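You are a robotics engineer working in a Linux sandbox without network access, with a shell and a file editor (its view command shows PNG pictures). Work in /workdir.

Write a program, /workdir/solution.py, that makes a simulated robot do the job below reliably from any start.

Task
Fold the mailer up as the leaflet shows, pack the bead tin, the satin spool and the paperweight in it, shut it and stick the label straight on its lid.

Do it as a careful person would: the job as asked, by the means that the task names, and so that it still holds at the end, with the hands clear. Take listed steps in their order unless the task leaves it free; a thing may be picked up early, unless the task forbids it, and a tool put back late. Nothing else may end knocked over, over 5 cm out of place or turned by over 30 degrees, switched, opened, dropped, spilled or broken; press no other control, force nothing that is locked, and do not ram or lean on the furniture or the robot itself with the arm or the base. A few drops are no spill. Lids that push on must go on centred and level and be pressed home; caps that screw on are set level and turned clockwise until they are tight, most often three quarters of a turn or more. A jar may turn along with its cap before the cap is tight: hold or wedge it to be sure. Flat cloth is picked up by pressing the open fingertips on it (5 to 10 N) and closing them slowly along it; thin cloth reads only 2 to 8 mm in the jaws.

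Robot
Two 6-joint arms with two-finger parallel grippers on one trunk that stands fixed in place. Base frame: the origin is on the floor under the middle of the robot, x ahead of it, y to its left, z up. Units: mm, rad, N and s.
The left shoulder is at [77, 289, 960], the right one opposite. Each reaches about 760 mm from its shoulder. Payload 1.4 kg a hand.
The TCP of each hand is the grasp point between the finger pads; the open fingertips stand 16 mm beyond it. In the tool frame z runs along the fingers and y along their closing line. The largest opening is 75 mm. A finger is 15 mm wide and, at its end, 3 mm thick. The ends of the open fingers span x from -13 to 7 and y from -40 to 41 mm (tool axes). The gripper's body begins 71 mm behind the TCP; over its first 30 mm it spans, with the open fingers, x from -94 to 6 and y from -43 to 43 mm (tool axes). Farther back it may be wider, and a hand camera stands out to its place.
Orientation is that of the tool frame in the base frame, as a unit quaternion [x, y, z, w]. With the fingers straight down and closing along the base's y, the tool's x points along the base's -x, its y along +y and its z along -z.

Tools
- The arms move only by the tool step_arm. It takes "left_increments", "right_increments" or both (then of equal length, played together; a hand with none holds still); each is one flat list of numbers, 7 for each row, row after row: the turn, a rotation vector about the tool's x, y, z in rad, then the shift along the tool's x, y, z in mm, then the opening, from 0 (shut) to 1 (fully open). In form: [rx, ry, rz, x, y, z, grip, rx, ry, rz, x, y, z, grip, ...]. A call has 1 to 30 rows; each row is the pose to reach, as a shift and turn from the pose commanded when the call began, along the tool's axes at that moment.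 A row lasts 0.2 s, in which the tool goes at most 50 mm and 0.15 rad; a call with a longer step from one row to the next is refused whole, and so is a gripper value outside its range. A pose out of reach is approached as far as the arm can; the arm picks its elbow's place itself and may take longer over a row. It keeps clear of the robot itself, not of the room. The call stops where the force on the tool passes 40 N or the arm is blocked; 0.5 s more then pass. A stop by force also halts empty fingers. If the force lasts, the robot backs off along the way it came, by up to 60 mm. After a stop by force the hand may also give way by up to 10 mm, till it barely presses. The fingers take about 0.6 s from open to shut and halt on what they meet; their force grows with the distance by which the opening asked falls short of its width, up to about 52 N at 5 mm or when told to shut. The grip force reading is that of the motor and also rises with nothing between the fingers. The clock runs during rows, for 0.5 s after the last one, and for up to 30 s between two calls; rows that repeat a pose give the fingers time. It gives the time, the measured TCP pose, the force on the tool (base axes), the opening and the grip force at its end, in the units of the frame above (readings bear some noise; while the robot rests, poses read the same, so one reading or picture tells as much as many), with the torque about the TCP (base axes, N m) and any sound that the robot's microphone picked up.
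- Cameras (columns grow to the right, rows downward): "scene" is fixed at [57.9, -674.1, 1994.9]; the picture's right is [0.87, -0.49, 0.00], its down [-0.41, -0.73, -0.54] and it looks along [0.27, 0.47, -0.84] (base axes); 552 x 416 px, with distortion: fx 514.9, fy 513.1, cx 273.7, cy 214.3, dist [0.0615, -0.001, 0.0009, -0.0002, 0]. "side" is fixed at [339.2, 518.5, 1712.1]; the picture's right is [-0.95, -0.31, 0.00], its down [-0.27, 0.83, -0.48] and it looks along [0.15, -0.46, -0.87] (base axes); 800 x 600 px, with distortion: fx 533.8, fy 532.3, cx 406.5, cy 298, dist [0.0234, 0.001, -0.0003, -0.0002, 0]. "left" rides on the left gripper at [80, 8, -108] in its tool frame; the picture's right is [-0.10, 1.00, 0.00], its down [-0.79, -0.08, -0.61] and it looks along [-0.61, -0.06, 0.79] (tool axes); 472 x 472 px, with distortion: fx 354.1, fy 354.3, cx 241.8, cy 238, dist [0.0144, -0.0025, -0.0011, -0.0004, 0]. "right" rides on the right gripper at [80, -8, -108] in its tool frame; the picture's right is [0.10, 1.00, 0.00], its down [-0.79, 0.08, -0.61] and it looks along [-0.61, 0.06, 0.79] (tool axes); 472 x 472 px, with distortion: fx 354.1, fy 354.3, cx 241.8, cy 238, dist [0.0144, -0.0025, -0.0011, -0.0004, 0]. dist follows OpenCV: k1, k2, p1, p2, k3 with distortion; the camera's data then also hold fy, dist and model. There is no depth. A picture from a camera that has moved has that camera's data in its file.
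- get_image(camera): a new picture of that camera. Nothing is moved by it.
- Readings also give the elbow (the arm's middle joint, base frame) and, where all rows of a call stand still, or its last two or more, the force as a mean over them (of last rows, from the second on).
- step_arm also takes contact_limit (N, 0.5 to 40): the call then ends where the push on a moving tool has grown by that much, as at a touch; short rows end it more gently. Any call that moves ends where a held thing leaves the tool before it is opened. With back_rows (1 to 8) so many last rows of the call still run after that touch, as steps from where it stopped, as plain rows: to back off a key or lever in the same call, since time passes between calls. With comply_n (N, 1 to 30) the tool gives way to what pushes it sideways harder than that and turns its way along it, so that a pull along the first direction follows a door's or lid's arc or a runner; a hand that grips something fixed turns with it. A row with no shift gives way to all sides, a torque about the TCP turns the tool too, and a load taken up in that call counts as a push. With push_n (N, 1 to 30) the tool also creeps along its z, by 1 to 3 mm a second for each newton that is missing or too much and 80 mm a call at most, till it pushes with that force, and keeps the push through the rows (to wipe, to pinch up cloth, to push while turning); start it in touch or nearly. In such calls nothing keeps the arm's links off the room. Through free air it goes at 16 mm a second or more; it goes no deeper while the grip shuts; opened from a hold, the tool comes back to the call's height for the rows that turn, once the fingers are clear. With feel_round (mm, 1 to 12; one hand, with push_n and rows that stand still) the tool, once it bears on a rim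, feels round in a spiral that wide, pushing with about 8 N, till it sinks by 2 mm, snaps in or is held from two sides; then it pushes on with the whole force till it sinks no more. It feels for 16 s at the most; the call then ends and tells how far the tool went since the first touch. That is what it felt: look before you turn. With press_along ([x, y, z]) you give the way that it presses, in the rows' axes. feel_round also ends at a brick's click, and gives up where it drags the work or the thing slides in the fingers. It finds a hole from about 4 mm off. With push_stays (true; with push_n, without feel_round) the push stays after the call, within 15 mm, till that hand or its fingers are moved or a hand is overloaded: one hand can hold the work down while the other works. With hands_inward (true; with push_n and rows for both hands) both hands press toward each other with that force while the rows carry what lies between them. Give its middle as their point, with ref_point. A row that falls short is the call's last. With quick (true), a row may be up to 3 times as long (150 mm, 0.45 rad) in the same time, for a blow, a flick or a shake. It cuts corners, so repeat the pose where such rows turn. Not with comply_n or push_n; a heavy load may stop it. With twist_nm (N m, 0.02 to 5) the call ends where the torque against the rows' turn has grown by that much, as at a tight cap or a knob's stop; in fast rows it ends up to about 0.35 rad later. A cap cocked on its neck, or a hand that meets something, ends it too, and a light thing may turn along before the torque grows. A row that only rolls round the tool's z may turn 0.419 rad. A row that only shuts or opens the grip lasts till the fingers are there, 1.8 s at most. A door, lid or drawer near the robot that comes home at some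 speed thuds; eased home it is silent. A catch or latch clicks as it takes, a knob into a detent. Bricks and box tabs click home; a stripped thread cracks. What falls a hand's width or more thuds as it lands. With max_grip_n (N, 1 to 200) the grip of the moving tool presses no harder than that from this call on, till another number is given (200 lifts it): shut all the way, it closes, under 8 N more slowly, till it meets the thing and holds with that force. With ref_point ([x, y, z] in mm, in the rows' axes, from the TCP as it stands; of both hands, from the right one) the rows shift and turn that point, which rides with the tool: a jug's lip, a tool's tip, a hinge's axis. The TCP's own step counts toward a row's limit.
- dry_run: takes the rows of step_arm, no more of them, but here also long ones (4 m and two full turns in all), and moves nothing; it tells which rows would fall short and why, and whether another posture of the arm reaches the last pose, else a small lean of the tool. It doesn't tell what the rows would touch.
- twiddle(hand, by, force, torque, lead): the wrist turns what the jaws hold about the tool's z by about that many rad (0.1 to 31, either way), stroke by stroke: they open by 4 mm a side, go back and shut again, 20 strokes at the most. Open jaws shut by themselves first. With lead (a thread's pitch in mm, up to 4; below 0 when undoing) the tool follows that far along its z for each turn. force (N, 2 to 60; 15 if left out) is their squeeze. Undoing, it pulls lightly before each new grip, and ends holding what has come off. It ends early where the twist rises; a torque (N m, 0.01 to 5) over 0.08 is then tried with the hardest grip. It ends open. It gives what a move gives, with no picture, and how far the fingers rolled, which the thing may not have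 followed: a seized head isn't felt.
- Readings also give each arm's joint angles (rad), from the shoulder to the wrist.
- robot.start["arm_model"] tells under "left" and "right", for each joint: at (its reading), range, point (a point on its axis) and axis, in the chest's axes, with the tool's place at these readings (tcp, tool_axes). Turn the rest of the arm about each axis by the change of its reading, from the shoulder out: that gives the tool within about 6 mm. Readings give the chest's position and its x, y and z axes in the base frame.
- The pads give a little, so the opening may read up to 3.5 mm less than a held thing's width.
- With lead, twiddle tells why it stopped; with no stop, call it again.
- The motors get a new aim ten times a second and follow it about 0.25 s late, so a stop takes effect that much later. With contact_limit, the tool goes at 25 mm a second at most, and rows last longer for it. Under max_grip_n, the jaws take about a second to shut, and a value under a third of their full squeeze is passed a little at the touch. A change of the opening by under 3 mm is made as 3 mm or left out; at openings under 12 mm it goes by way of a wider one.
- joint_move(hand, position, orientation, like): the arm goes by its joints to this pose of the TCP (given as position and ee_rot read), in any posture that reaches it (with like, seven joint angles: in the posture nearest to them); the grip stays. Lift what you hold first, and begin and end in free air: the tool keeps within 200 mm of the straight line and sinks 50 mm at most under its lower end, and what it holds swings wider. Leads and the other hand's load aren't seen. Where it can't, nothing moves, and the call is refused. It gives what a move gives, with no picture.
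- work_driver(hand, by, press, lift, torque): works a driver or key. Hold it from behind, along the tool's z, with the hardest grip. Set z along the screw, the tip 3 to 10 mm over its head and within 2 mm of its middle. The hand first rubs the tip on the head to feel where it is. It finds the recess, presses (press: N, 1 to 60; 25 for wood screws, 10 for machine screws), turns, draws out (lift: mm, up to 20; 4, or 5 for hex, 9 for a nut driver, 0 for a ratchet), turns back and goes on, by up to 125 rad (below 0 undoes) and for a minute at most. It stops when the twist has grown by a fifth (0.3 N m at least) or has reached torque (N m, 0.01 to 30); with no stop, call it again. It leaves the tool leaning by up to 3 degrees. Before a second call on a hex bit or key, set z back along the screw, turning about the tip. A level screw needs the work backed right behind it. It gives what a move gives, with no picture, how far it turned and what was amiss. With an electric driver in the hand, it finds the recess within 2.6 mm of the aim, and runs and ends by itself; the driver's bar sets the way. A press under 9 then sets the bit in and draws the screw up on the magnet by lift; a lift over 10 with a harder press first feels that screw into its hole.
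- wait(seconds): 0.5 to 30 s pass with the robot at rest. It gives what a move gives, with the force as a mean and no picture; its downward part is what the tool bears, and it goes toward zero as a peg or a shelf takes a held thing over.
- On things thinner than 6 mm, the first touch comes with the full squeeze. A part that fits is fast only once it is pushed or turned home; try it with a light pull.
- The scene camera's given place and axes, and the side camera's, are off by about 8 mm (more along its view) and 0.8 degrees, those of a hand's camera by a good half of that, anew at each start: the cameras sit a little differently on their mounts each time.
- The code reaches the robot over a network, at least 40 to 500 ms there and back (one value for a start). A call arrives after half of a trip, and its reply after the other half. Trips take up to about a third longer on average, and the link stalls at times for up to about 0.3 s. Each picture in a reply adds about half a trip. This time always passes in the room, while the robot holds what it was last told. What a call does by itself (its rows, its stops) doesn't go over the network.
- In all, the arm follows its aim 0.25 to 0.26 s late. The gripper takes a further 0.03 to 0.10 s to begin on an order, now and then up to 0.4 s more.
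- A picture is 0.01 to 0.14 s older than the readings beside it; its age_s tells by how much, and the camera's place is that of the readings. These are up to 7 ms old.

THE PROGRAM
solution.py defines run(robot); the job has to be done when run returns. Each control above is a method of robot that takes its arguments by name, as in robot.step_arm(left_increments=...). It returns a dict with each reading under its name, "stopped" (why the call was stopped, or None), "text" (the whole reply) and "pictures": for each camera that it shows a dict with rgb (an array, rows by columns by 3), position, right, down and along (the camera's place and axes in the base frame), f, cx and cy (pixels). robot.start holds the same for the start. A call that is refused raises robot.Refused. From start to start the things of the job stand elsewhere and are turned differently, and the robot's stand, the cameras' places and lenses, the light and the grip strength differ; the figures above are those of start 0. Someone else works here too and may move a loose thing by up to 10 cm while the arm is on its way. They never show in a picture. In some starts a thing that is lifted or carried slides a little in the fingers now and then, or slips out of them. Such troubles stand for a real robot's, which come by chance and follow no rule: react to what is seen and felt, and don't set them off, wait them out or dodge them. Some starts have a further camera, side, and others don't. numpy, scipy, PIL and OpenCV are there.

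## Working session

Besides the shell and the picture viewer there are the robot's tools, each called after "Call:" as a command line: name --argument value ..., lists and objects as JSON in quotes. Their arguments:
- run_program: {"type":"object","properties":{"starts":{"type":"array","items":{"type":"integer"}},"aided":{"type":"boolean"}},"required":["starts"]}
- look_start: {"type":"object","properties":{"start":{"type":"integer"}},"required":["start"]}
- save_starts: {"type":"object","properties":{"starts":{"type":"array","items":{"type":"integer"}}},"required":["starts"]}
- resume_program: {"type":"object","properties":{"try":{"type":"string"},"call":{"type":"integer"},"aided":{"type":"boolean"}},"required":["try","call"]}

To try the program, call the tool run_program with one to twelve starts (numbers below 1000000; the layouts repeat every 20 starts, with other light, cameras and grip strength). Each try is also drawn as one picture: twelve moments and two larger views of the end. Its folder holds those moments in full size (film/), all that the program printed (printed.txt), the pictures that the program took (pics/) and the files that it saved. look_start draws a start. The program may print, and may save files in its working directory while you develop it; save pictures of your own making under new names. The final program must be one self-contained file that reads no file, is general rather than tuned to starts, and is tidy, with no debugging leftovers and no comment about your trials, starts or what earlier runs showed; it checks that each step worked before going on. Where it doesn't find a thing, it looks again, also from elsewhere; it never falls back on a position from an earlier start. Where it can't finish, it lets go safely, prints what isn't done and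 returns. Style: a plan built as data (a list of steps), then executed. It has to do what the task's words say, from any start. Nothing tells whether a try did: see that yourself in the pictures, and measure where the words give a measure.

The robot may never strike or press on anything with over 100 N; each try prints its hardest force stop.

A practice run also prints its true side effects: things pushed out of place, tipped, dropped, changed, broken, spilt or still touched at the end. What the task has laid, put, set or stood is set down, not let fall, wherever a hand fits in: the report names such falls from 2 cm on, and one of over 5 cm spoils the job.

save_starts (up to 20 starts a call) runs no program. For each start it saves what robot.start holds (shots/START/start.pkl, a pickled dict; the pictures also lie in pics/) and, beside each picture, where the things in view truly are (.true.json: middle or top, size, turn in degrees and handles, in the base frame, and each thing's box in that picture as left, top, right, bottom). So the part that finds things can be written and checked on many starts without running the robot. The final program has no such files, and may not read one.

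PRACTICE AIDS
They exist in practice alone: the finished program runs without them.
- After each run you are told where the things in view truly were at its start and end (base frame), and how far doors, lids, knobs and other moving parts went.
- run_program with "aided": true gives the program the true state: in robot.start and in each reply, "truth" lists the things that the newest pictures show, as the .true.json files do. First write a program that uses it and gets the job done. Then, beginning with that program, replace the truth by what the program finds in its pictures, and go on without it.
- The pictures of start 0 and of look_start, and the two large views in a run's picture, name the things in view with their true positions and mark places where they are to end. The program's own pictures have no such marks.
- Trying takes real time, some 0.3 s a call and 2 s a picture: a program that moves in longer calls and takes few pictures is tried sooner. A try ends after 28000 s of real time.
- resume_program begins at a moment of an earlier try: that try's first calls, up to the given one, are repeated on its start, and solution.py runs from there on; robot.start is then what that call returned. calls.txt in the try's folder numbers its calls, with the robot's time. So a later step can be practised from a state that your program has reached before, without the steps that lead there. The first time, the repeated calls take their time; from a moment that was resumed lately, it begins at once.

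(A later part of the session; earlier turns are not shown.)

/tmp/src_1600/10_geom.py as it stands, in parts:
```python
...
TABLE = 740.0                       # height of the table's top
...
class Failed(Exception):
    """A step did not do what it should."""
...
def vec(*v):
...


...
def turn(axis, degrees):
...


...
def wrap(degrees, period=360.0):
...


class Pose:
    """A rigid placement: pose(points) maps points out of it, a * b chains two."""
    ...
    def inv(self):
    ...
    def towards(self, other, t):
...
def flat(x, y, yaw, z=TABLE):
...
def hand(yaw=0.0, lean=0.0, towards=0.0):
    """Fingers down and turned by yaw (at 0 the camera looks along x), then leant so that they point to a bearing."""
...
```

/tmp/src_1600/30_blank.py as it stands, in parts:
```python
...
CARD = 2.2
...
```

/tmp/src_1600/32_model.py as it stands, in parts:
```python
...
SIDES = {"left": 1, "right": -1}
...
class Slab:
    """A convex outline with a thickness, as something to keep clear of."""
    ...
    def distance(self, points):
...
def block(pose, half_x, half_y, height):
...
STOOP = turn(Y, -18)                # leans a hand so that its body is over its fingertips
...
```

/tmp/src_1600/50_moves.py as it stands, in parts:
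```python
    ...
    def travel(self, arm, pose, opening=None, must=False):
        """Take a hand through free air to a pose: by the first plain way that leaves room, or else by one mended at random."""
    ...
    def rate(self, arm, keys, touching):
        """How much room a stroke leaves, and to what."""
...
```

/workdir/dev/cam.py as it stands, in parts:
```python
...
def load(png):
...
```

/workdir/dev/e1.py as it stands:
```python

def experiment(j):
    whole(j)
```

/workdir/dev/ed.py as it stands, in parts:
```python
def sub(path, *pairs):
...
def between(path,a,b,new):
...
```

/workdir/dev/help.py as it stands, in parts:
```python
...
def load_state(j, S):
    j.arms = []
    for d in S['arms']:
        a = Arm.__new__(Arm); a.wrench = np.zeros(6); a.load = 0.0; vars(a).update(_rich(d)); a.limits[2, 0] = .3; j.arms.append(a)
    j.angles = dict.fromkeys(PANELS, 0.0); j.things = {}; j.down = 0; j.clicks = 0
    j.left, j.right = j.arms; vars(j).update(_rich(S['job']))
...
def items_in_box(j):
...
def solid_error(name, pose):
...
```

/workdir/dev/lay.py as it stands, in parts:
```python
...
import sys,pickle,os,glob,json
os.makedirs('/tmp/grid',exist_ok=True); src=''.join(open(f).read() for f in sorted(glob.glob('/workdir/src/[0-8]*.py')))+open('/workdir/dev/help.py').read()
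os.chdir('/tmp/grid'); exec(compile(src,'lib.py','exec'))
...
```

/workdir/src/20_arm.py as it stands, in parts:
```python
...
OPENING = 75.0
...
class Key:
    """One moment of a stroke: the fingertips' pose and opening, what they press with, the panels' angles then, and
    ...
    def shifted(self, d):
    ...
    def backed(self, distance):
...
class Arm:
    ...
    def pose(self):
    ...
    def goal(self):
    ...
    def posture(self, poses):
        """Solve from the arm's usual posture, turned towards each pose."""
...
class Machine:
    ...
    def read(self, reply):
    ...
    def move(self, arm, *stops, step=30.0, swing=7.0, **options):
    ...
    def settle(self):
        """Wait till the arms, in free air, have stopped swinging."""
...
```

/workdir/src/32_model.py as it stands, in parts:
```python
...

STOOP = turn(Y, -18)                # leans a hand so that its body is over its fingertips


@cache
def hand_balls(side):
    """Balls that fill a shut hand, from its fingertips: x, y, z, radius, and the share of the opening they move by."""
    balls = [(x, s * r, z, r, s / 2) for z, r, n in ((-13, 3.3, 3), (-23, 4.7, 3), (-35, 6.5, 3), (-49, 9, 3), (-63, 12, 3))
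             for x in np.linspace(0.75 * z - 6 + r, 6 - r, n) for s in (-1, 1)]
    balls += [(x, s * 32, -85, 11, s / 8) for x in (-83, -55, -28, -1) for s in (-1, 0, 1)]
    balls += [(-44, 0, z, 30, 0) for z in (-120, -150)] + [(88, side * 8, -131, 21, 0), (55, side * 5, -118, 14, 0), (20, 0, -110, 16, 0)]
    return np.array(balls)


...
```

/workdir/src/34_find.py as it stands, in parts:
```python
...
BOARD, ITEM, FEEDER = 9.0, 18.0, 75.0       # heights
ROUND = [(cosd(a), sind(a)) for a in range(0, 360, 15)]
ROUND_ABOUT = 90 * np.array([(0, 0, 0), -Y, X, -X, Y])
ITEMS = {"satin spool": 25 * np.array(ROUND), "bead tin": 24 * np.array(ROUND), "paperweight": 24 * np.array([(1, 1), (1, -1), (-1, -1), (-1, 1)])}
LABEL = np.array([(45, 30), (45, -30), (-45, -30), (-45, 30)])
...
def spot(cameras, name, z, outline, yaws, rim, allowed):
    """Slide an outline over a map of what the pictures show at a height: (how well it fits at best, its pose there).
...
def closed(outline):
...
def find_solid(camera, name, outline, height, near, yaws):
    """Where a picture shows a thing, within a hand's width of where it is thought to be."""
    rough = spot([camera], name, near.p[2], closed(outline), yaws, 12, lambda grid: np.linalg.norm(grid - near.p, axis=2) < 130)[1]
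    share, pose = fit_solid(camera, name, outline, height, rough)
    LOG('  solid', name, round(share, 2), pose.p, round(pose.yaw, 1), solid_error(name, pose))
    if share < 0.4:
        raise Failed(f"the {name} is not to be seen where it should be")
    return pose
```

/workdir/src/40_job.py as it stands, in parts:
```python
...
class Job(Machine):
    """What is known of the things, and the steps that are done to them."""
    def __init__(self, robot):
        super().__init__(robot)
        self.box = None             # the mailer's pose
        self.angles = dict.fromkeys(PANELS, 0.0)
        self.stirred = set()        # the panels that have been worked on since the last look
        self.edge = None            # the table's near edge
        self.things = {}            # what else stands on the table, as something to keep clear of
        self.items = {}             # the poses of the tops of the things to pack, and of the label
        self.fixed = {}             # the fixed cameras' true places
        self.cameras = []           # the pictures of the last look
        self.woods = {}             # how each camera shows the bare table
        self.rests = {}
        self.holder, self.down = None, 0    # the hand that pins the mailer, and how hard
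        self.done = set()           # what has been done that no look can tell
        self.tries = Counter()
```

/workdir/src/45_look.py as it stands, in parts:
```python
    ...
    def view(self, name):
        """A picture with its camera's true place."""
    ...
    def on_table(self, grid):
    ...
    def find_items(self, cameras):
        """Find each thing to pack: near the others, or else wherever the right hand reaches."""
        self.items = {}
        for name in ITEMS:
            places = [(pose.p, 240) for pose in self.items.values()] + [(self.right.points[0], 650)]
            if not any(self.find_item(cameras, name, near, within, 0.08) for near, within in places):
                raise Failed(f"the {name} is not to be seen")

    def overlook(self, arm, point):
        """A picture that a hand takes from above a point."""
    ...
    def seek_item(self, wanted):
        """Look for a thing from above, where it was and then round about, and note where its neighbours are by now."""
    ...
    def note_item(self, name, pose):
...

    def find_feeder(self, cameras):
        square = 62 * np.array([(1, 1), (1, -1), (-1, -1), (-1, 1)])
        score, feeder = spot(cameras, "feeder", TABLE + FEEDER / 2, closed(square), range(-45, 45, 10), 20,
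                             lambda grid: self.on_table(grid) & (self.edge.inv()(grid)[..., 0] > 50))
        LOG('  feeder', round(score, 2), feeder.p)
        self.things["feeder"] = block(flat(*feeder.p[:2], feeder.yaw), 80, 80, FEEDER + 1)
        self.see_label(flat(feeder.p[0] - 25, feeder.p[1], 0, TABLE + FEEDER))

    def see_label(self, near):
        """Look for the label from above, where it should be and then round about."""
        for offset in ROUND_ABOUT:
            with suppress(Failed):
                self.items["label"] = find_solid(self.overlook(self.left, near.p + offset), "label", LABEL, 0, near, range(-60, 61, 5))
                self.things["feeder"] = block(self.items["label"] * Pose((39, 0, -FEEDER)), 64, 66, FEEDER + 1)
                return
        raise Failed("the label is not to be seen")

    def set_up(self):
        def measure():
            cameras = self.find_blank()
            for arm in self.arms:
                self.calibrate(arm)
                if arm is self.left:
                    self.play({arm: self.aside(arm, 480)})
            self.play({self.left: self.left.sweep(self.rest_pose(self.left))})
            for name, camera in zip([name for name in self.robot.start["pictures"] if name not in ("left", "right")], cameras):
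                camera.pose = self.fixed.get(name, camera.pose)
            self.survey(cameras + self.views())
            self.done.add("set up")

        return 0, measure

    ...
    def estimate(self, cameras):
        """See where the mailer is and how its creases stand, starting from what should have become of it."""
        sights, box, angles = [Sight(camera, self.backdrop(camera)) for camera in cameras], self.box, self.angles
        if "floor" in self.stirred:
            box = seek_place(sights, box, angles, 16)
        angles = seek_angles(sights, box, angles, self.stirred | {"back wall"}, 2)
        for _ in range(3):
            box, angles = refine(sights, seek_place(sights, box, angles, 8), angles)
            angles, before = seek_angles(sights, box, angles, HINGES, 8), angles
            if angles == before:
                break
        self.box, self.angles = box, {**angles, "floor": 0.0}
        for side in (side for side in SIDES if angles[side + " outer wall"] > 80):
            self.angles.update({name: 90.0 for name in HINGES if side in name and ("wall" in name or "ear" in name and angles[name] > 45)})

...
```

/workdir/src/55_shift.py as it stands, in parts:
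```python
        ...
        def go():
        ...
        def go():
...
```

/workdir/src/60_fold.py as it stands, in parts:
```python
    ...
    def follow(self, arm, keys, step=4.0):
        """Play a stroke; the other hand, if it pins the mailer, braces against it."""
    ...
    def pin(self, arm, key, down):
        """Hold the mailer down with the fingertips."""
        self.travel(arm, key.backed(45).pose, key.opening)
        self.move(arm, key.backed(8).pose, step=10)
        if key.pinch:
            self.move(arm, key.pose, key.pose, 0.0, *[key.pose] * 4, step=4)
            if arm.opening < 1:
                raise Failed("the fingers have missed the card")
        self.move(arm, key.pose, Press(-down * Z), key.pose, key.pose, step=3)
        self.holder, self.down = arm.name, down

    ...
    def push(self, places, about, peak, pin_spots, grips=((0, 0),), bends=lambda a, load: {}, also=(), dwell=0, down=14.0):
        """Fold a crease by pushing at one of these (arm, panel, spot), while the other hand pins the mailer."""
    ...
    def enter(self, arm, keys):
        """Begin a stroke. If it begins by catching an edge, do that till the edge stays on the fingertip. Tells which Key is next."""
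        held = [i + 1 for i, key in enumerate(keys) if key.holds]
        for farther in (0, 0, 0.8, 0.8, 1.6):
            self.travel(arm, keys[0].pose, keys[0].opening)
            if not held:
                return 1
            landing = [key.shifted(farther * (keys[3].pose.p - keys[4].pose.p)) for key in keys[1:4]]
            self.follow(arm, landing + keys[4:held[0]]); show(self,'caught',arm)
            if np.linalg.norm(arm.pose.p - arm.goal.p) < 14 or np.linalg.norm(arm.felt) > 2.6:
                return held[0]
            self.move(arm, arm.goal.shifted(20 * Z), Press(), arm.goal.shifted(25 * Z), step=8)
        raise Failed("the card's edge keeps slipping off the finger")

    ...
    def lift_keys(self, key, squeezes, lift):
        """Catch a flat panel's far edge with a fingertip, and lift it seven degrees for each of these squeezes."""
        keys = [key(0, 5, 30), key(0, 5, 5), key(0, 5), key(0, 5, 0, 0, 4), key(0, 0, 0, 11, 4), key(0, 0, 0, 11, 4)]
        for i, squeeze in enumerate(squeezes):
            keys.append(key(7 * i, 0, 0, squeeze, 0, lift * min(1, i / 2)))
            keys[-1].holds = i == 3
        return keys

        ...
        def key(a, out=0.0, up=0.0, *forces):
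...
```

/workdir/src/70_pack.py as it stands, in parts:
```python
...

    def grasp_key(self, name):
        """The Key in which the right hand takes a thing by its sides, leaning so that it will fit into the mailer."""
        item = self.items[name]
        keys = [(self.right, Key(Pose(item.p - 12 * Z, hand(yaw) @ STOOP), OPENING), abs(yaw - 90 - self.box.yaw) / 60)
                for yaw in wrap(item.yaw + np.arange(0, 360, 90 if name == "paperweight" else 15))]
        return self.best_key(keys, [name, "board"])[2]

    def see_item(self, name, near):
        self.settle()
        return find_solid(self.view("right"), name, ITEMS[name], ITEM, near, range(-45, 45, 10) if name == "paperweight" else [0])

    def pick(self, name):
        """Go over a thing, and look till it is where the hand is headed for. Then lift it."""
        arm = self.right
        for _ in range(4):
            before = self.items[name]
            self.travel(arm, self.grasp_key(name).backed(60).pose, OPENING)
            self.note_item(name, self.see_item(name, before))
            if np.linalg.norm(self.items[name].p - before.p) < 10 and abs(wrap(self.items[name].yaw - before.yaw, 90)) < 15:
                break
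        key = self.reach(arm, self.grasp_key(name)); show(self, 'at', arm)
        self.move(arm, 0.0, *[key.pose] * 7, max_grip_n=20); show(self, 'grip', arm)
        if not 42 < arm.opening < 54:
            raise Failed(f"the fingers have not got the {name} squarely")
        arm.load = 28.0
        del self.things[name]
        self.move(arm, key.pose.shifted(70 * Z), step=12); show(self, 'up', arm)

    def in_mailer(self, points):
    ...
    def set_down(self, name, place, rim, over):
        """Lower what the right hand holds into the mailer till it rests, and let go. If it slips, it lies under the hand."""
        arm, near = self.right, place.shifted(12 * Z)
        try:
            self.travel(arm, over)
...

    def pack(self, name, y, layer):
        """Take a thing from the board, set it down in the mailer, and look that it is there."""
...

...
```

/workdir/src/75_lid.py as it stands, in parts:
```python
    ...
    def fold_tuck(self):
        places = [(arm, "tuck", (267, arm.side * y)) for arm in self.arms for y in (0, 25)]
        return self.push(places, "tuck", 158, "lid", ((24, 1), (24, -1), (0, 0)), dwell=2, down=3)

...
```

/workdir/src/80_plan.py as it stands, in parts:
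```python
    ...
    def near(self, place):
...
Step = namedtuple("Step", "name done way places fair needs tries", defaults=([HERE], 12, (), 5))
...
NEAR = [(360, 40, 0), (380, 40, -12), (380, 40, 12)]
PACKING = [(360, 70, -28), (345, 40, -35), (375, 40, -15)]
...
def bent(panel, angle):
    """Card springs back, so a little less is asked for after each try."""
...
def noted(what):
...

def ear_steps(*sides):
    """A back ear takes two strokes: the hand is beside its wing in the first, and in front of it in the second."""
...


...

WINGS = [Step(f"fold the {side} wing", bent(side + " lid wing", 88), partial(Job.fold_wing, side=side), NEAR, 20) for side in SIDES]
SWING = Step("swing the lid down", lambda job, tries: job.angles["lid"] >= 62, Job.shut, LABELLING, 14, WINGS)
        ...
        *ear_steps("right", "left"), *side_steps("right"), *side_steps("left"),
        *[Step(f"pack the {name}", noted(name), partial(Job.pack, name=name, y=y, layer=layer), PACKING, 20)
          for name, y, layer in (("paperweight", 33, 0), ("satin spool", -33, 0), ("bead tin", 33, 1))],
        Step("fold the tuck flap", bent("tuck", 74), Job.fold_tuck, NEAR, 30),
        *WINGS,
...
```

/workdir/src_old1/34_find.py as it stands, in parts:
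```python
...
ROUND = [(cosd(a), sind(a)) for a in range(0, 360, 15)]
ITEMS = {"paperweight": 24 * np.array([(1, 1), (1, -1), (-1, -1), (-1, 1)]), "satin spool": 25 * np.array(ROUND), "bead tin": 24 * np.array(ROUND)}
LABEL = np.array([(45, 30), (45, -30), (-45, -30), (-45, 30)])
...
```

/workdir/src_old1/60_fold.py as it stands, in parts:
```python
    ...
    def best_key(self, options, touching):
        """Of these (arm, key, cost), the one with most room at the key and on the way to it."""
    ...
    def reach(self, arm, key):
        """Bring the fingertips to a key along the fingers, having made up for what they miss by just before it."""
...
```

```bash
cd /workdir; cp -r src /tmp/src_1830; python3 - <<'E'
exec(open('dev/ed.py').read())
# 1 crease landing
sub('src/60_fold.py',
'''        keys = [key(0, 5, 30), key(0, 5, 5), key(0, 5), key(0, 5, 0, 0, 4), key(0, 0, 0, 11, 4), key(0, 0, 0, 11, 4)]
''','''        keys = [key(0, 5, 30), key(0, 5, 5), key(0, 5), *[key(0, 5, -1.5, 0, 4)] * 3]
        keys += [key(0, 2, -1.5, 2, 4), key(0, 0, -1.5, 5, 4), key(0, 0, -1, 8, 4), key(0, 0, 0, 11, 4), key(0, 0, 0, 11, 4)]
''',
'''            landing = [key.shifted(farther * (keys[3].pose.p - keys[4].pose.p)) for key in keys[1:4]]
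            self.follow(arm, landing + keys[4:held[0]]);''','''            landing = [key.shifted(farther * (keys[5].pose.p - keys[7].pose.p)) for key in keys[1:6]]
            self.follow(arm, landing + keys[6:held[0]]);''')
sub('src/45_look.py','''        self.box, self.angles = box, {**angles, "floor": 0.0}
''','''        self.box, self.angles = box, {**{name: a * (abs(a) > 2.5) for name, a in angles.items()}, "floor": 0.0}
''')
# 2 feeder
between('src/45_look.py','    def find_feeder(','    def set_up(','''    def find_feeder(self, cameras):
        """Look for the label wherever the pictures show something like its feeder, within the left hand's reach."""
        def untried(grid):
            away = np.linalg.norm((grid[..., None, :] - [self.left.points[0], *tried])[..., :2], axis=3)
            return self.on_table(grid) & (self.edge.inv()(grid)[..., 0] > 50) & (away[..., 0] < 600) & np.all(away[..., 1:] > 110, axis=2)

        square, tried = 62 * np.array([(1, 1), (1, -1), (-1, -1), (-1, 1)]), []
        for _ in range(5):
            score, feeder = spot(cameras, "feeder", TABLE + FEEDER / 2, closed(square), range(-45, 45, 10), 20, untried)
            LOG('  feeder', round(score, 2), feeder.p)
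            self.things["feeder"] = block(flat(*feeder.p[:2], feeder.yaw), 80, 80, FEEDER + 1)
            tried.append(feeder.p)
            with suppress(Failed):
                return self.see_label(flat(feeder.p[0] - 25, feeder.p[1], 0, TABLE + FEEDER), ROUND_ABOUT[:2])
        raise Failed("the label's feeder is not to be seen")

    def see_label(self, near, offsets=ROUND_ABOUT):
        """Look for the label from above, where it should be and then round about."""
        for offset in offsets:
            with suppress(Failed):
                self.items["label"] = find_solid(self.overlook(self.left, near.p + offset), "label", LABEL, 0, near.shifted(offset), range(-60, 61, 5))
                self.things["feeder"] = block(self.items["label"] * Pose((39, 0, -FEEDER)), 64, 66, FEEDER + 1)
                return
        raise Failed("the label is not to be seen")

''')
sub('src/34_find.py','if share < 0.4:','if share < 0.55:')
sub('src/60_fold.py','''        self.move(arm, key.backed(8).pose, step=10)
''','''        self.move(arm, key.backed(8).pose, step=10)
        if np.linalg.norm(arm.pose.p - arm.goal.p) > 22:
            raise Failed(f"the {arm.name} hand has met something on its way down")
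''')
# 3 tuck
sub('src/75_lid.py','for y in (0, 25)]\n        return self.push(places, "tuck", 158, "lid", ((24, 1), (24, -1), (0, 0)), dwell=2, down=3)',
 'for y in (40, 52)]\n        return self.push(places, "tuck", 158, "lid", ((24, 1), (24, -1), (0, 0)), dwell=2, down=3)')
sub('src/80_plan.py','bent("tuck", 74)','bent("tuck", 78)',
'''WINGS = [Step(f"fold the {side} wing", bent(side + " lid wing", 88), partial(Job.fold_wing, side=side), NEAR, 20) for side in SIDES]''',
'''def wing_folded(side):
    """Once the lid hangs over the mailer, it hides much of its wings."""
    return lambda job, tries: bent(side + " lid wing", 88 if job.angles["lid"] < 30 else 60)(job, tries)


WINGS = [Step(f"fold the {side} wing", wing_folded(side), partial(Job.fold_wing, side=side), NEAR, 20) for side in SIDES]''',
'''        *[Step(f"pack the {name}", noted(name), partial(Job.pack, name=name, y=y, layer=layer), PACKING, 20)
          for name, y, layer in (("paperweight", 33, 0), ("satin spool", -33, 0), ("bead tin", 33, 1))],''',
'''        *[Step(f"pack the {name}", noted(name), partial(Job.pack, name=name, layer=layer), PACKING, 20)
          for name, layer in (("paperweight", 0), ("satin spool", 0), ("bead tin", 1))],''')
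# 4 near items
between('src/70_pack.py','    def grasp_key(','    def see_item(','''    def grasp_key(self, name, lean):
        """How well, and in what Key, the right hand can take a thing by its sides with this lean."""
        item = self.items[name]
        keys = [(self.right, Key(Pose(item.p - 12 * Z, hand(yaw) @ turn(Y, lean)), OPENING), abs(yaw - 90 - self.box.yaw) / 60)
                for yaw in wrap(item.yaw + np.arange(0, 360, 90 if name == "paperweight" else 15))]
        return self.best_key(keys, [name, "board"])[::2]

    def berth(self, name, layer):
        """Choose a free half of the mailer for a thing, and a lean of the hand that leaves room both there and where the thing
        lies: (how tight it is in the mailer, the half's y, the lean, the hand's poses at the place, at the rim and over it)."""
        options = []
        for lean in (-18, 0, 12):
            taking = max(0, self.grasp_key(name, lean)[0] - 14)
            for y in (y for y in (33, -33) if layer or y not in [self.berths[other] for other in self.done & set(ITEMS)]):
                place = self.box * Pose((-2, y, CARD + ITEM * layer + 6), hand(90) @ turn(Y, lean))
                rim, over = place.shifted((64 - ITEM * layer) * Z), place.shifted(self.box.R @ vec(-10, 0, 82 - ITEM * layer))
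                room = self.rate(self.right, [Key(pose, 56) for pose in (place, place.towards(rim, 0.5), rim, over)], ["floor"])
                tight = 16 - min(16, room[0])
                LOG('  place', lean, y, round(taking), room)
                options.append((tight + taking + 2 * max(0, -room[0]) + 4 * (y < 0) + (lean + 18) / 3, tight, y, lean, (place, rim, over)))
            if not taking:
                break
        return min(options, key=lambda option: option[0])[1:]

''')
sub('src/70_pack.py','def pick(self, name):','def pick(self, name, lean):','self.grasp_key(name).backed(60)','self.grasp_key(name, lean)[1].backed(60)','self.reach(arm, self.grasp_key(name))','self.reach(arm, self.grasp_key(name, lean)[1])')
between('src/70_pack.py','    def pack(',None,'''    def pack(self, name, layer):
        """Take a thing from the board, set it down in the mailer, and look that it is there."""
        def put():
            self.seek_item(name)
            _, self.berths[name], lean, (place, rim, over) = self.berth(name, layer)
            if self.in_mailer(self.items[name].p):
                self.berths[name] = np.copysign(33, self.box.inv()(self.items[name].p)[1])
                self.things.pop(name, None)
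                self.travel(self.right, over, OPENING)
            else:
                self.pick(name, lean)
                self.set_down(name, place, rim, over)
            self.settle()
            score, _ = spot([self.view("right")], name, place.p[2] + 12, closed(26 * np.array(ROUND)), [0], 10, self.in_mailer); LOG('  packed', name, round(score, 2), solid_error(name, _)); items_in_box(self)
            if score > 0.08 or self.tries["pack the " + name] >= 2:
                self.done.add(name)

        return self.berth(name, layer)[0], put
''')
sub('src/32_model.py','''STOOP = turn(Y, -18)                # leans a hand so that its body is over its fingertips


''','')
sub('src/40_job.py','''        self.fixed = {} ''','''        self.berths = {}            # in which half of the mailer each packed thing lies
        self.fixed = {} ''')
sub('dev/help.py',"j.down = 0; j.clicks = 0","j.down = 0; j.clicks = 0; j.berths = {'paperweight': 33, 'satin spool': -33}")
E
cat > /tmp/gr.py <<'E'
import sys,pickle,os,glob
os.makedirs('/tmp/grid',exist_ok=True); src=''.join(open(f).read() for f in sorted(glob.glob('/workdir/src/[0-8]*.py')))+open('/workdir/dev/help.py').read()
os.chdir('/tmp/grid'); exec(compile(src,'lib.py','exec'))
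def LOG(*a):
    if 'place' in a[0]: print(*a)
j=Job.__new__(Job); load_state(j,pickle.load(open('/workdir/runs/102_start77/ck_39.pkl','rb')))
for name,layer,done,xy,yaw in (('satin spool',0,{'paperweight'},(221,-208),0),('satin spool',0,{'paperweight'},(210,-194),0),('paperweight',0,set(),(212,-194),10),('paperweight',0,set(),(212,-194),45),('bead tin',1,{'paperweight','satin spool'},(212,-194),0),('bead tin',1,{'paperweight','satin spool'},(250,-194),0)):
    j.done=done; j.things.pop('satin spool',0); j.things.pop('paperweight',0); j.things['bead tin']=Slab(flat(xy[0]+85,xy[1]-6,0), 29*np.array(ROUND[::3]),-50,27)
    if name=='bead tin': j.things.pop('bead tin')
    j.note_item(name,flat(*xy,yaw)); print(name,xy,j.berth(name,layer)[:3])
E
python3 /tmp/gr.py
```

```text
  place -18 -33 25 (np.float64(4.910795155392961), 'tuck')
  place 0 -33 16 (np.float64(6.609336760559522), 'tuck')
  place 12 -33 3 (-100.0, 'reach')
satin spool (221, -208) (np.float64(9.390663239440478), -33, 0)
  place -18 -33 29 (np.float64(4.910795155392961), 'tuck')
  place 0 -33 21 (np.float64(6.609336760559522), 'tuck')
  place 12 -33 12 (-100.0, 'reach')
satin spool (210, -194) (np.float64(9.390663239440478), -33, 0)
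  place -18 33 41 (np.float64(7.010219249966884), 'lid')
  place -18 -33 41 (np.float64(4.910795155392961), 'tuck')
  place 0 33 39 (-100.0, 'reach')
  place 0 -33 39 (np.float64(6.609336760559522), 'tuck')
  place 12 33 20 (-100.0, 'reach')
  place 12 -33 20 (-100.0, 'reach')
paperweight (212, -194) (np.float64(8.989780750033116), 33, -18)
  place -18 33 40 (np.float64(7.010219249966884), 'lid')
  place -18 -33 40 (np.float64(4.910795155392961), 'tuck')
  place 0 33 19 (-100.0, 'reach')
  place 0 -33 19 (np.float64(6.609336760559522), 'tuck')
  place 12 33 11 (-100.0, 'reach')
  place 12 -33 11 (-100.0, 'reach')
paperweight (212, -194) (np.float64(9.390663239440478), -33, 0)
  place -18 33 29 (np.float64(7.2153396193689225), 'lid')
  place -18 -33 29 (np.float64(5.746026164907363), 'tuck')
  place 0 33 19 (-100.0, 'reach')
  place 0 -33 19 (np.float64(6.357116540782819), 'tuck')
  place 12 33 10 (-100.0, 'reach')
  place 12 -33 10 (-100.0, 'reach')
bead tin (212, -194) (np.float64(8.784660380631077), 33, -18)
  place -18 33 0 (np.float64(7.2153396193689225), 'lid')
  place -18 -33 0 (np.float64(5.746026164907363), 'tuck')
bead tin (250, -194) (np.float64(8.784660380631077), 33, -18)
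```

```bash
cd /workdir; python3 - <<'E'
exec(open('dev/ed.py').read())
between('src/70_pack.py','    def grasp_key(','    def see_item(','''    def grasp_key(self, name, leans):
        """The Key in which the right hand takes a thing by its sides, with one of these leans."""
        item = self.items[name]
        keys = [(self.right, Key(Pose(item.p - 12 * Z, hand(yaw) @ turn(Y, lean)), OPENING), abs(yaw - 90 - self.box.yaw) / 60 + lean / 10)
                for lean in leans for yaw in wrap(item.yaw + np.arange(0, 360, 90 if name == "paperweight" else 15))]
        return self.best_key(keys, [name, "board"])[2]

''')
sub('src/70_pack.py','def pick(self, name, lean):','def pick(self, name, leans):','self.grasp_key(name, lean)[1].backed(60)','self.grasp_key(name, leans).backed(60)','self.reach(arm, self.grasp_key(name, lean)[1])','self.reach(arm, self.grasp_key(name, leans))',
 '''        """Lower what the right hand holds into the mailer till it rests, and let go.''','''        """Lower what the right hand holds till it rests, and let go.''')
between('src/70_pack.py','    def pack(',None,'''    def cramped(self, name):
        """Whether a thing lies too close to the robot for the grip in which it fits into the mailer."""
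        return self.items[name].p[0] < 240

    def bring_out(self, name):
        """Move a thing farther from the robot, to a place on the board that has become free."""
        places = [self.things["board"].pose((x, 0, BOARD + 6)) for x in (0, -85, 85)]
        free = [p for p in places if p[0] > 260 and all(self.things[other].distance(p) > 40 for other in ITEMS if other != name and other in self.things)]
        if free:
            self.pick(name, (12, 20, 28))
            place = Pose(free[0], self.right.goal.R)
            self.set_down(name, place, place.shifted(30 * Z), place.shifted(70 * Z))
            self.seek_item(name)

    def pack(self, y, layer):
        """Take the next thing from the board, set it down in the mailer, and look that it is there."""
        def put():
            self.seek_item(name)
            if self.cramped(name):
                self.bring_out(name)
            if self.in_mailer(self.items[name].p):
                self.things.pop(name, None)
                self.travel(arm, over, OPENING)
            else:
                self.pick(name, [STOOP])
                self.set_down(name, place, rim, over)
            self.settle()
            self.tries[name] += 1
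            score, _ = spot([self.view(arm.name)], name, place.p[2] + 12, closed(26 * np.array(ROUND)), [0], 10, self.in_mailer); LOG('  packed', name, round(score, 2), solid_error(name, _)); items_in_box(self)
            if score > 0.08 or self.tries[name] >= 3:
                self.done.add(name)

        name = min((name for name in ITEMS if name not in self.done), key=self.cramped)
        arm, place = self.right, self.box * Pose((-2, y, CARD + ITEM * layer + 6), hand(90) @ turn(Y, STOOP))
        rim, over = place.shifted((64 - ITEM * layer) * Z), place.shifted(self.box.R @ vec(-10, 0, 82 - ITEM * layer))
        room = self.rate(arm, [Key(pose, 56) for pose in (place, place.towards(rim, 0.5), rim, over)], ["floor"])
        LOG('  place', name, room)
        return 16 - min(16, room[0]), put
''')
sub('src/32_model.py','''@cache
def hand_balls''','''STOOP = -18                         # the lean that puts a hand's body over its fingertips


@cache
def hand_balls''')
sub('src/40_job.py','''        self.berths = {}            # in which half of the mailer each packed thing lies
''','')
sub('src/34_find.py','''ITEMS = {"satin spool": 25 * np.array(ROUND), "bead tin": 24 * np.array(ROUND), "paperweight": 24 * np.array([(1, 1), (1, -1), (-1, -1), (-1, 1)])}''',
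'''ITEMS = {"paperweight": 24 * np.array([(1, 1), (1, -1), (-1, -1), (-1, 1)]), "satin spool": 25 * np.array(ROUND), "bead tin": 24 * np.array(ROUND)}''')
sub('src/45_look.py','''        for name in ITEMS:
            places = [(pose.p, 240)''','''        for name in ("satin spool", "bead tin", "paperweight"):
            places = [(pose.p, 240)''')
sub('src/80_plan.py','''        *[Step(f"pack the {name}", noted(name), partial(Job.pack, name=name, layer=layer), PACKING, 20)
          for name, layer in (("paperweight", 0), ("satin spool", 0), ("bead tin", 1))],''',
'''        Step("pack the first thing", packed(1), partial(Job.pack, y=33, layer=0), PACKING, 20),
        Step("pack the second thing beside it", packed(2), partial(Job.pack, y=-33, layer=0), PACKING, 20),
        Step("pack the third thing on top", packed(3), partial(Job.pack, y=33, layer=1), PACKING, 20),''',
'''def ear_steps(''','''def packed(count):
    return lambda job, tries: len(job.done & set(ITEMS)) >= count


def ear_steps(''')
sub('dev/help.py',"; j.berths = {'paperweight': 33, 'satin spool': -33}","")
E
cat > /tmp/gr.py <<'E'
import sys,pickle,os,glob
os.makedirs('/tmp/grid',exist_ok=True); src=''.join(open(f).read() for f in sorted(glob.glob('/workdir/src/[0-8]*.py')))+open('/workdir/dev/help.py').read()
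os.chdir('/tmp/grid'); exec(compile(src,'lib.py','exec'))
def LOG(*a):
    if 'best_key' in a[0]: print(*a[:3],end=' ')
j=Job.__new__(Job); load_state(j,pickle.load(open('/workdir/runs/102_start77/ck_39.pkl','rb')))
print(j.things['board'].pose.p, j.things['board'].pose.yaw)
for name,xy,yaw in [('satin spool',(221,-208),0),('satin spool',(210,-194),0)]+[('paperweight',(212,-194),a) for a in (0,20,45,70)]:
    for n in ITEMS: j.things.pop(n,0)
    j.note_item(name,flat(*xy,yaw)); k=j.grasp_key(name,(12,20,28)); print(name,xy,yaw,k.pose.R[:,0].round(2),k.pose.R[:,2].round(2), j.right.posture([Pose((303,-225,755),k.pose.R),Pose((303,-225,825),k.pose.R)])[1])
E
python3 /tmp/gr.py; cat dev/mock.py | head -70
```

```text
[ 304. -226.  740.] -11.022454497873191
  best_key 3.6 right satin spool (221, -208) 0 [-0.8 -0.2  0.5] [-0.5 -0.1 -0.9] [0.5 0.3]
  best_key 3.8 right satin spool (210, -194) 0 [-0.9  0.   0.5] [-0.5  0.  -0.9] [0.5 0.3]
  best_key 3.8 right paperweight (212, -194) 0 [-0.9  0.   0.5] [-0.5  0.  -0.9] [0.5 0.3]
  best_key 10.6 right paperweight (212, -194) 20 [-0.8 -0.3  0.5] [-0.4 -0.2 -0.9] [0.5 0.3]
  best_key 24.9 right paperweight (212, -194) 45 [-0.7  0.7  0.3] [-0.2  0.2 -0.9] [0.9 0.6]
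  best_key 9.4 right paperweight (212, -194) 70 [-0.8  0.3  0.5] [-0.4  0.2 -0.9] [0.6 0.4]
# dry check of solution.py against a kinematic stand-in: python3 dev/mock.py [start]
import sys,pickle,os,shutil
MD=os.environ.get('MD','/tmp/mock'); os.makedirs(MD,exist_ok=True); os.chdir(MD)
for f in os.listdir('.'): os.remove(f)
exec(compile(open('/workdir/solution.py').read(),'solution.py','exec'))
class Mock:
    class Refused(Exception): pass
    def __init__(s,n):
        s.start=pickle.load(open(f'/workdir/shots/{n%20}/start.pkl','rb')); s.t=0
        s.arms=[Arm(s.start,k) for k in ('left','right')]
        if RESUME:
            j=Job.__new__(Job); load_state(j,pickle.loads(zlib.decompress(base64.b64decode(RESUME)))); s.arms=j.arms
        s.start.update(s.reply(),pictures=s.start['pictures'])
    def reply(s):
        r=dict(t=s.t,stopped=None,text='',pictures={})
        for a in s.arms:
            q=np.zeros(7); q[a.joints]=a.q; p,R,_,_=a.chain(a.q)
            r.update({a.name+'_position':p,a.name+'_ee_rot':Rotation.from_matrix(R).as_quat(),a.name+'_joint angles':q,a.name+'_opening':max(2.6,a.grip*75),a.name+'_contact_force':[0,0,0],a.name+'_finger_force':0})
        return r
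    def step_arm(s,**k):
        for a in s.arms:
            rows=k.get(a.name+'_increments')
            if rows is None: continue
            base=a.sent; rows=np.reshape(rows,(-1,7))
            for r in rows:
                T=base*Pose(r[3:6],exp_rot(r[:3]))
                def f(q):
                    p,R,_,_=a.chain(q); return np.r_[(p-T.p)/200,log_rot(R@T.R.T)]
                q0=a.qc if hasattr(a,'qc') else a.q
                a.qc=least_squares(f,q0).x; a.drift=np.clip(a.drift+(a.qc-q0)/.004,-1,1)
            a.q=a.qc-a.drift*STICTION; a.sent=T; a.grip=rows[-1,6]
        s.t+=.2*max(len(v)/7 for n,v in k.items() if n.endswith("increments"))+.5
        return s.reply()
    def wait(s,seconds): s.t+=seconds; return s.reply()
    def get_image(s,camera): return dict(text='',pictures={camera:s.start['pictures'][camera]})
MOCK=True
Arm.pose=property(lambda a:a.goal)
import json,glob
N=int(sys.argv[1]) if len(sys.argv)>1 else 14
T={}
for f in glob.glob(f'/workdir/shots/{N%20}/pics/*.true.json'):
    for t in json.load(open(f))['things']: T[t['name']]=t
def mock_set_up(j):
    def f():
        m=T['mailer']; j.box=flat(*m['centre'][:2],m['yaw']+90); fe,b=LAYOUTS[N%20]
        j.edge=flat(j.box.p[0]-165,0,0); foot=flat(j.box(FLAT_EDGES[0])[:,0].max()+25,j.box.p[1],0)
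        j.things={'leaflet':Slab(foot * Pose(R=turn(Y, -66)), [(-20, 260), (340, 260), (340, -260), (-20, -260)], -100, 4),'board':block(flat(*b),133,63,10),'feeder':block(flat(*fe),62,62,76)}
        for n in ITEMS: j.note_item(n,flat(*T[n]['centre'][:2],T[n]['yaw']))
        j.items['label']=flat(*fe,815)*Pose((-39,0,0)); j.done.add('set up')
    return 0,f
PLAN[0]=PLAN[0]._replace(way=mock_set_up)
Job.view=lambda j,n:Camera(j.robot.start['pictures'][n])
Job.find_item=lambda j,*a:True
find_solid=lambda cam,name,o,h,near,y:near
spot=lambda *a:(1,None)
Job.see_item=lambda j,n,near:near
_reply=Mock.reply
def reply(s):
    r=_reply(s)
    if s.arms[1].grip==0: r['right_opening']=48
    return r
Mock.reply=reply
_nib=Job.nibble
def nib(j,arm):
    _nib(j,arm); j.done.add(arm.name+' tabs')
Job.nibble=nib
Job.labelled=lambda j:j.tries['lay the label on the lid']>0
import time; t0=time.time()
m=Mock(N); run(m)
L=open('log.txt').read() if os.path.exists('log.txt') else ''
```

```bash
cd /workdir; (./build.sh dev/e1.py; export OMP_NUM_THREADS=1 OPENBLAS_NUM_THREADS=1; MD=/tmp/mock1 python3 dev/mock.py 17 > /tmp/m1.txt 2>&1 & MD=/tmp/mock2 python3 dev/mock.py 7 > /tmp/m2.txt 2>&1 &) ; cat src/10_geom.py | head -20; cat src/20_arm.py; python3 -c "import pyflakes" 
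```

```text
"""Fold the mailer, pack it, shut it and label it.

Units are mm, degrees (for card and hand angles) and rad (for joints). The flat blank serves as the target by which
both arms and all cameras are calibrated; from then on poses are those of the true fingertips.
"""
import copy
import re
from collections import Counter, namedtuple
from contextlib import suppress
from functools import cache, partial
from itertools import product

import cv2
import numpy as np
from scipy.ndimage import map_coordinates
from scipy.optimize import least_squares
from scipy.spatial.distance import cdist
from scipy.spatial.transform import Rotation

TABLE = 740.0                       # height of the table's top


# ---------------------------------------------------------------- arms

TIP = vec(0, 0, 16)                 # the fingertips, from the TCP
PAD = vec(0, 0, -11)                # where the pads bear, from the fingertips
OPENING = 75.0
PINS = 60.0, 32.0                   # the openings of a hand that holds the mailer down
STICTION = vec(2, 6, 4, 4, 4, 4) / 1000       # how far each joint stays behind its aim
STIFFNESS = vec(75, 75, 72, 15.5, 11, 10) * 1000    # of the motors, in N mm a rad
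FLEX = vec(2, 0.8, 2.2, 5, 9, 10) / 1e6             # of the links, which the readings don't show, in rad a N mm
BACKLASH = vec(2, 1, 0, 0, 0.3, 0.3) / 1000   # how far each link stays behind its motor
# What is calibrated, as (expected value, spread): joint zeros; turn and shift of the camera's mount; turn and shift of
# the arm's foot; give of the joints under the arm's weight.
ARM_PRIOR = np.array([(0, .03)] * 3 + [(0, .07)] * 3 + [(0, .005)] * 3 + [(0, 3.5)] * 3 + [(0, .01), (-.015, .015), (0, .03)]
                     + [(0, 20)] * 3 + [(.006, .005), (.025, .012), (.13, .05), (.22, .08)]).T


class Press:
    """A force that the hand is to exert at a point given from the fingertips, in the hand's axes."""

    def __init__(self, force=(0, 0, 0), at=(0, 0, 0), torque=(0, 0, 0)):
        self.force, self.at, self.torque = np.array([force, at, torque], float)

    def wrench(self, pose):
        return np.r_[self.force, np.cross(pose.R @ self.at, self.force) + self.torque]


class Key:
    """One moment of a stroke: the fingertips' pose and opening, what they press with, the panels' angles then, and
    by how many degrees the touch is aslant to the way that the panel goes."""

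    def __init__(self, pose, opening, press=Press(), angles=None, slant=0.0):
        self.pose, self.opening, self.press, self.angles, self.slant = pose, opening, press, angles, slant
        self.holds = False          # whether the fingertip must be found to hold an edge here
        self.loose = False          # whether the fingertips may pass here as they happen to
        self.pinch = False          # whether the fingers are to shut here
        self.firm = False           # whether the fingertips must have got here before they go on
        self.peak = False           # whether the stroke has done its work here

    def shifted(self, d):
        return Key(self.pose.shifted(d), self.opening, angles=self.angles)

    def aimed(self, off):
        return Key(self.pose.shifted(off), self.opening, self.press, self.angles)

    def backed(self, distance):
        return self.shifted(-distance * self.pose.R[:, 2])


class Arm:
    """Kinematics of one arm, as its motors read them and as they truly are."""

    def __init__(self, start, name):
        model = start["arm_model"][name]
        chest = Pose(start["chest position"], np.array(start["chest axes"]).T)
        self.name, self.side = name, 1 if name == "left" else -1
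        self.joints = [i for i, a in enumerate(model["axis"]) if np.any(a)]
        self.zero, self.limits = np.array(model["at"])[self.joints], np.array(model["range"])[self.joints]
        self.limits[2, 0] = max(self.limits[2, 0], 0.3)      # the elbow is never to be straight
        self.points = chest(model["point"])[self.joints]
        self.axes = unit(np.array(model["axis"])[self.joints] @ chest.R.T)
        self.cross = np.array([np.cross(np.eye(3), a) for a in self.axes])
        self.tool = chest * Pose(model["tcp"], Rotation.from_matrix(np.array(model["tool_axes"]).T).as_matrix())
        self.mount = self.tool.inv() * Camera(start["pictures"][name]).pose
        self.errors = ARM_PRIOR[0].copy()
        self.q = self.zero.copy()           # as last read
        self.aim = self.zero.copy()         # where the joints should be
        self.sent = self.tool               # the pose last commanded
        self.drift = np.zeros(6)            # which way each joint last went, -1 to 1
        self.grip = 1.0
        self.astray = False                 # whether a stop has left the commanded pose in doubt
        self.load = 0.0                     # the radius of what the fingers carry
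        self.wrench = np.zeros(6)           # the force and torque that the hand is told to exert

    def chain(self, q):
        """TCP place and axes, joint places and joint axes, for any array of joint readings."""
        R, t = np.eye(3), np.zeros(3)
        points, axes = np.empty(q.shape + (3,)), np.empty(q.shape + (3,))
        d = (q - self.zero)[..., None, None]
        turns = np.eye(3) + np.sin(d) * self.cross + (1 - np.cos(d)) * (self.cross @ self.cross)
        for j in range(6):
            points[..., j, :], axes[..., j, :] = R @ self.points[j] + t, R @ self.axes[j]
            R = R @ turns[..., j, :, :]
            t = points[..., j, :] - R @ self.points[j]
        return R @ self.tool.p + t, R @ self.tool.R, points, axes

    def true_chain(self, q, drift=0.0, errors=None):
        """The same for the true arm, with the fingertips' place for the TCP's."""
        e = self.errors if errors is None else errors
        p, R, points, axes = self.chain(q)
        load = np.zeros(q.shape)
        for centre, last, mass in ((points[..., 2, :], 2, 1.5), (points[..., 3, :], 3, 1.2), (p - R @ vec(44, 0, 110), 5, 1)):
            arm = centre[..., None, :] - points[..., :last, :]
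            load[..., :last] += mass * (arm[..., 0] * axes[..., :last, 1] - arm[..., 1] * axes[..., :last, 0]) / 1000
        p, R, points, axes = self.chain(q + e[:6] + load * np.r_[0, e[18:22], 0] - drift * BACKLASH)
        foot, about = exp_rot(e[12:15]), vec(380, 100, TABLE)
        shift = about - foot @ about + e[15:18]
        return (p + R @ TIP) @ foot.T + shift, foot @ R, points @ foot.T + shift, axes @ foot.T

    def true_mount(self, errors=None):
        """The camera, from the fingertips."""
        e = self.errors if errors is None else errors
        return Pose(self.mount.p + e[9:12] - TIP, exp_rot(e[6:9]) @ self.mount.R)

    def torques(self, q, wrench):
        tip, _, points, axes = self.true_chain(q)
        return (np.cross(axes, tip[..., None, :] - points) * wrench[..., None, :3] + axes * wrench[..., None, 3:]).sum(axis=-1)

    def give(self, q, wrench):
        """How far the joints' aims must lead for the hand to exert this."""
        return self.torques(q, wrench) * (1 / STIFFNESS + FLEX)

    @property
    def pose(self):
        return Pose(*self.true_chain(self.q - FLEX * self.torques(self.q, self.wrench), self.drift)[:2])

    @property
    def felt(self):
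        """The force that the fingertips exert, from how far the joints are behind their aims."""
        torques = (self.aim + self.give(self.aim, self.wrench) - self.q) * STIFFNESS
        levers = self.torques(self.q, np.eye(6)[:3]).T
        weights = 1 / (STICTION * STIFFNESS + 0.1 * np.abs(torques))
        return np.linalg.lstsq(levers * weights[:, None], torques * weights, rcond=None)[0]

    @property
    def goal(self):
        return Pose(*self.true_chain(self.aim)[:2])

    def solve(self, poses, q=None):
        """Joint readings that bring the fingertips to these poses, and how far each is from the joints' ends."""
        p, R = np.array([a.p for a in poses]), np.array([a.R for a in poses])
        q = np.broadcast_to(self.aim if q is None else q, (len(poses), 6)).copy()
        size, busy = np.full(len(q), np.inf), np.arange(len(q))
        for _ in range(40):
            at, axes_at, points, axes = self.true_chain(q[busy])
            miss = np.c_[(p[busy] - at) / 200, log_rot(R[busy] @ axes_at.swapaxes(1, 2))]
            before, size[busy] = size[busy], np.linalg.norm(miss, axis=1)
            J = np.concatenate([np.cross(axes, at[:, None] - points) / 200, axes], axis=2)
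            damping = (1e-4 + 0.05 * size[busy])[:, None, None] * np.eye(6)
            step = np.linalg.solve(J @ J.swapaxes(1, 2) + damping, J @ miss[..., None])[..., 0]
            q[busy] += step / np.maximum(1, np.abs(step).max(axis=1, keepdims=True) / 0.4)
            busy = busy[(size[busy] > 2e-4) & (size[busy] < 0.97 * before)]
            if not len(busy):
                break
        room = np.minimum(q - self.limits[:, 0], self.limits[:, 1] - q)
        return q, np.where(size < 2e-3, room.min(axis=1), -1.0)

    def posture(self, poses):
        """Solve from the arm's usual posture, turned towards each pose."""
        d = np.array([a.p for a in poses]) - self.points[0]
        q = np.tile(vec(0, 0.7, 1.4, 0.9, 1.57, 0), (len(poses), 1))
        q[:, 0] = np.arctan2(d[:, 1], d[:, 0]) * self.axes[0, 2]
        return self.solve(poses, q)

    def nearest(self, pose, q):
        """Joint readings, off their ends, that bring the fingertips to a pose with the hand leaning as little as may be."""
        def miss(q):
            p, R = self.true_chain(q)[:2]
            return np.r_[p - pose.p, 40 * log_rot(pose.R @ R.T)]

        bounds = (self.limits + (0.04, -0.04)).T
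        fit = least_squares(miss, np.clip(q, *bounds), bounds=bounds)
        if np.linalg.norm(fit.fun) > 10:
            raise Failed(f"the {self.name} hand cannot reach {pose.p.round()}")
        return fit.x

    def line(self, *stops, step=30.0, swing=7.0):
        """Rows along straight lines. A stop is a pose, or else an opening in mm or a Press for the poses after it."""
        poses, grips, wrenches, last, grip, wrench, press = [], [], [], self.goal, self.grip, self.wrench, None
        for stop in stops:
            if isinstance(stop, Press):
                press = stop
            elif not isinstance(stop, Pose):
                grip = min(1.0, stop / OPENING)
            else:
                after = wrench if press is None else press.wrench(stop)
                angle = np.degrees(np.linalg.norm(log_rot(last.R.T @ stop.R)))
                n = int(np.ceil(max(np.linalg.norm(stop.p - last.p) / step, angle / swing, np.abs(after - wrench)[:3].max() / 4, 1e-3)))
                poses += [last.towards(stop, (i + 1) / n) for i in range(n)]
                grips += [grip] * n
                wrenches += list(np.linspace(wrench, after, n + 1)[1:])
                last, wrench = stop, after
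        q, room = self.posture(poses)
        for i in np.nonzero(room < 0.04)[0]:
            q[i] = self.nearest(poses[i], q[i - 1] if i else self.aim)
        return list(zip(q, grips, wrenches))

    def sweep(self, pose, opening=None):
        """Rows that turn the joints evenly to a pose."""
        (q,), (room,) = self.posture([pose])
        return self.sweep_joints(q if room > 0.04 else self.nearest(pose, q), opening=opening)

    def sweep_joints(self, *stops, opening=None, pace=0.075):
        """Rows that turn the joints evenly through these readings, easing off and in. The opening changes on the way."""
        grip, path = self.grip if opening is None else min(1.0, opening / OPENING), np.array([self.aim, *stops])
        gone = np.r_[0, np.cumsum((np.abs(np.diff(path, axis=0)) * vec(1, 1, 1, 0.8, 0.8, 0.7)).max(axis=1) + 1e-6)]
        t = np.linspace(0, 1, 4 + int(gone[-1] / pace))[1:]
        way = np.transpose([np.interp(t * t * (3 - 2 * t) * gone[-1], gone, j) for j in path.T])
        return [(q, grip if share > 0.45 else self.grip, np.zeros(6)) for q, share in zip(way, t)]

    def commands(self, rows):
        """The TCP poses to send for these rows: ahead of their aims by what the joints stick and give."""
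        out, aim, drift, last = [], self.aim, self.drift, self.sent
        for q, grip, wrench in rows:
            drift = np.clip(drift + (q - aim) / 0.002, -1, 1)
            pose = Pose(*self.chain(np.clip(q + drift * STICTION + self.give(q, wrench), *(self.limits + (0.015, -0.015)).T))[:2])
            n = int(max(np.linalg.norm(pose.p - last.p) / 48, np.linalg.norm(log_rot(last.R.T @ pose.R)) / 0.145)) + 1
            out += [(last.towards(pose, (i + 1) / n), grip, q, drift, wrench) for i in range(n)]
            aim, last = q, pose
        return out


class Machine:
    """The robot: plays rows on both arms and keeps their state."""

    def __init__(self, robot):
        self.robot, self.reply, self.clicks = robot, robot.start, 0
        self.left, self.right = self.arms = [Arm(robot.start, name) for name in ("left", "right")]
        self.read(robot.start)

    def read(self, reply):
        self.reply = reply
        for arm in self.arms:
            tcp = Pose(reply[arm.name + "_position"], Rotation.from_quat(reply[arm.name + "_ee_rot"]).as_matrix())
            arm.q = np.array(reply[arm.name + "_joint angles"])[arm.joints]
            p, R, points, axes = arm.chain(arm.q)
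            J = np.c_[np.cross(axes, p - points) / 0.1, axes / 0.001].T
            miss = np.r_[(tcp.p - p) / 0.1, log_rot(tcp.R @ R.T) / 0.001]
            arm.q += np.linalg.solve(J.T @ J + np.eye(6) / 0.001 ** 2, J.T @ miss)
            arm.tcp, arm.opening, arm.squeeze = tcp, reply[arm.name + "_opening"], reply[arm.name + "_finger_force"]

    def play(self, rows, **options):
        """Play {arm: rows} together; the shorter list waits at its end."""
        plans = {arm: arm.commands(r) for arm, r in rows.items()}
        count = max(map(len, plans.values()))
        for first in range(0, count, 30):
            args = {}
            for arm, plan in plans.items():
                part = (plan + plan[-1:] * count)[first:min(count, first + 30)]
                steps = [(arm.sent.inv() * pose, grip) for pose, grip, *_ in part]
                args[arm.name + "_increments"] = [float(v) for s, grip in steps for v in (*log_rot(s.R), *s.p, grip)]
                arm.sent, arm.grip, arm.aim, arm.drift, arm.wrench = part[-1]
            self.read(self.robot.step_arm(**args, **options))
            short = re.search(r"out of reach.*?row (\d+)", self.reply["text"])
            self.clicks += self.reply["text"].partition("heard:")[2].split("\n")[0].count("click")
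            if self.reply["stopped"] or short:
                for arm in self.arms:
                    if self.reply["stopped"] and (arm in plans or arm.name in self.reply["stopped"]):
                        arm.sent, arm.aim, arm.wrench, arm.astray = arm.tcp, arm.q.copy(), np.zeros(6), True
                    elif arm in plans:
                        arm.sent, arm.grip, arm.aim, arm.drift, arm.wrench = plans[arm][np.clip(first + int(short[1]) - 2, 0, len(plans[arm]) - 1)]
                        arm.astray = True
                if "held thing left" in str(self.reply["stopped"]):
                    raise Slipped(self.reply["stopped"])
                raise Failed(f"the arm stopped short: {self.reply['stopped'] or 'out of reach'}")

    def move(self, arm, *stops, step=30.0, swing=7.0, **options):
        self.play({arm: arm.line(*stops, step=step, swing=swing)}, **options)

    def press_on(self, arm, *stops, **options):
        """A move in which what the fingers touch may leave them."""
        with suppress(Slipped):
            self.move(arm, *stops, **options)

    def regain(self, arm):
        """After a stop, make sure of the pose that is commanded."""
        if arm.astray:
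            pose = Pose(*arm.chain(np.clip(arm.q, *(arm.limits + (0.05, -0.05)).T))[:2])
            self.read(self.robot.joint_move(hand=arm.name, position=pose.p.tolist(), like=list(self.reply[arm.name + "_joint angles"]),
                                            orientation=Rotation.from_matrix(pose.R).as_quat().tolist()))
            arm.sent, arm.aim, arm.astray = pose, arm.q.copy(), False; LOG('  resync', arm.tcp.p - arm.sent.p)

    def settle(self):
        """Wait till the arms, in free air, have stopped swinging."""
        for arm in self.arms:
            with suppress(self.robot.Refused):
                self.regain(arm)
        for _ in range(5):
            before = np.array([arm.q for arm in self.arms])
            self.read(self.robot.wait(seconds=0.6))
            if np.abs(before - [arm.q for arm in self.arms]).max() < 0.0015:
                break
        for arm in self.arms:
            if np.abs(arm.q - arm.aim).max() > 0.012: LOG('  off aim', arm.name, (arm.q - arm.aim) * 1000)

    def picture(self, name):
        return Camera(self.robot.get_image(camera=name)["pictures"][name])Traceback (most recent call last):
  File "<string>", line 1, in <module>
    import pyflakes
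ModuleNotFoundError: No module named 'pyflakes'
```

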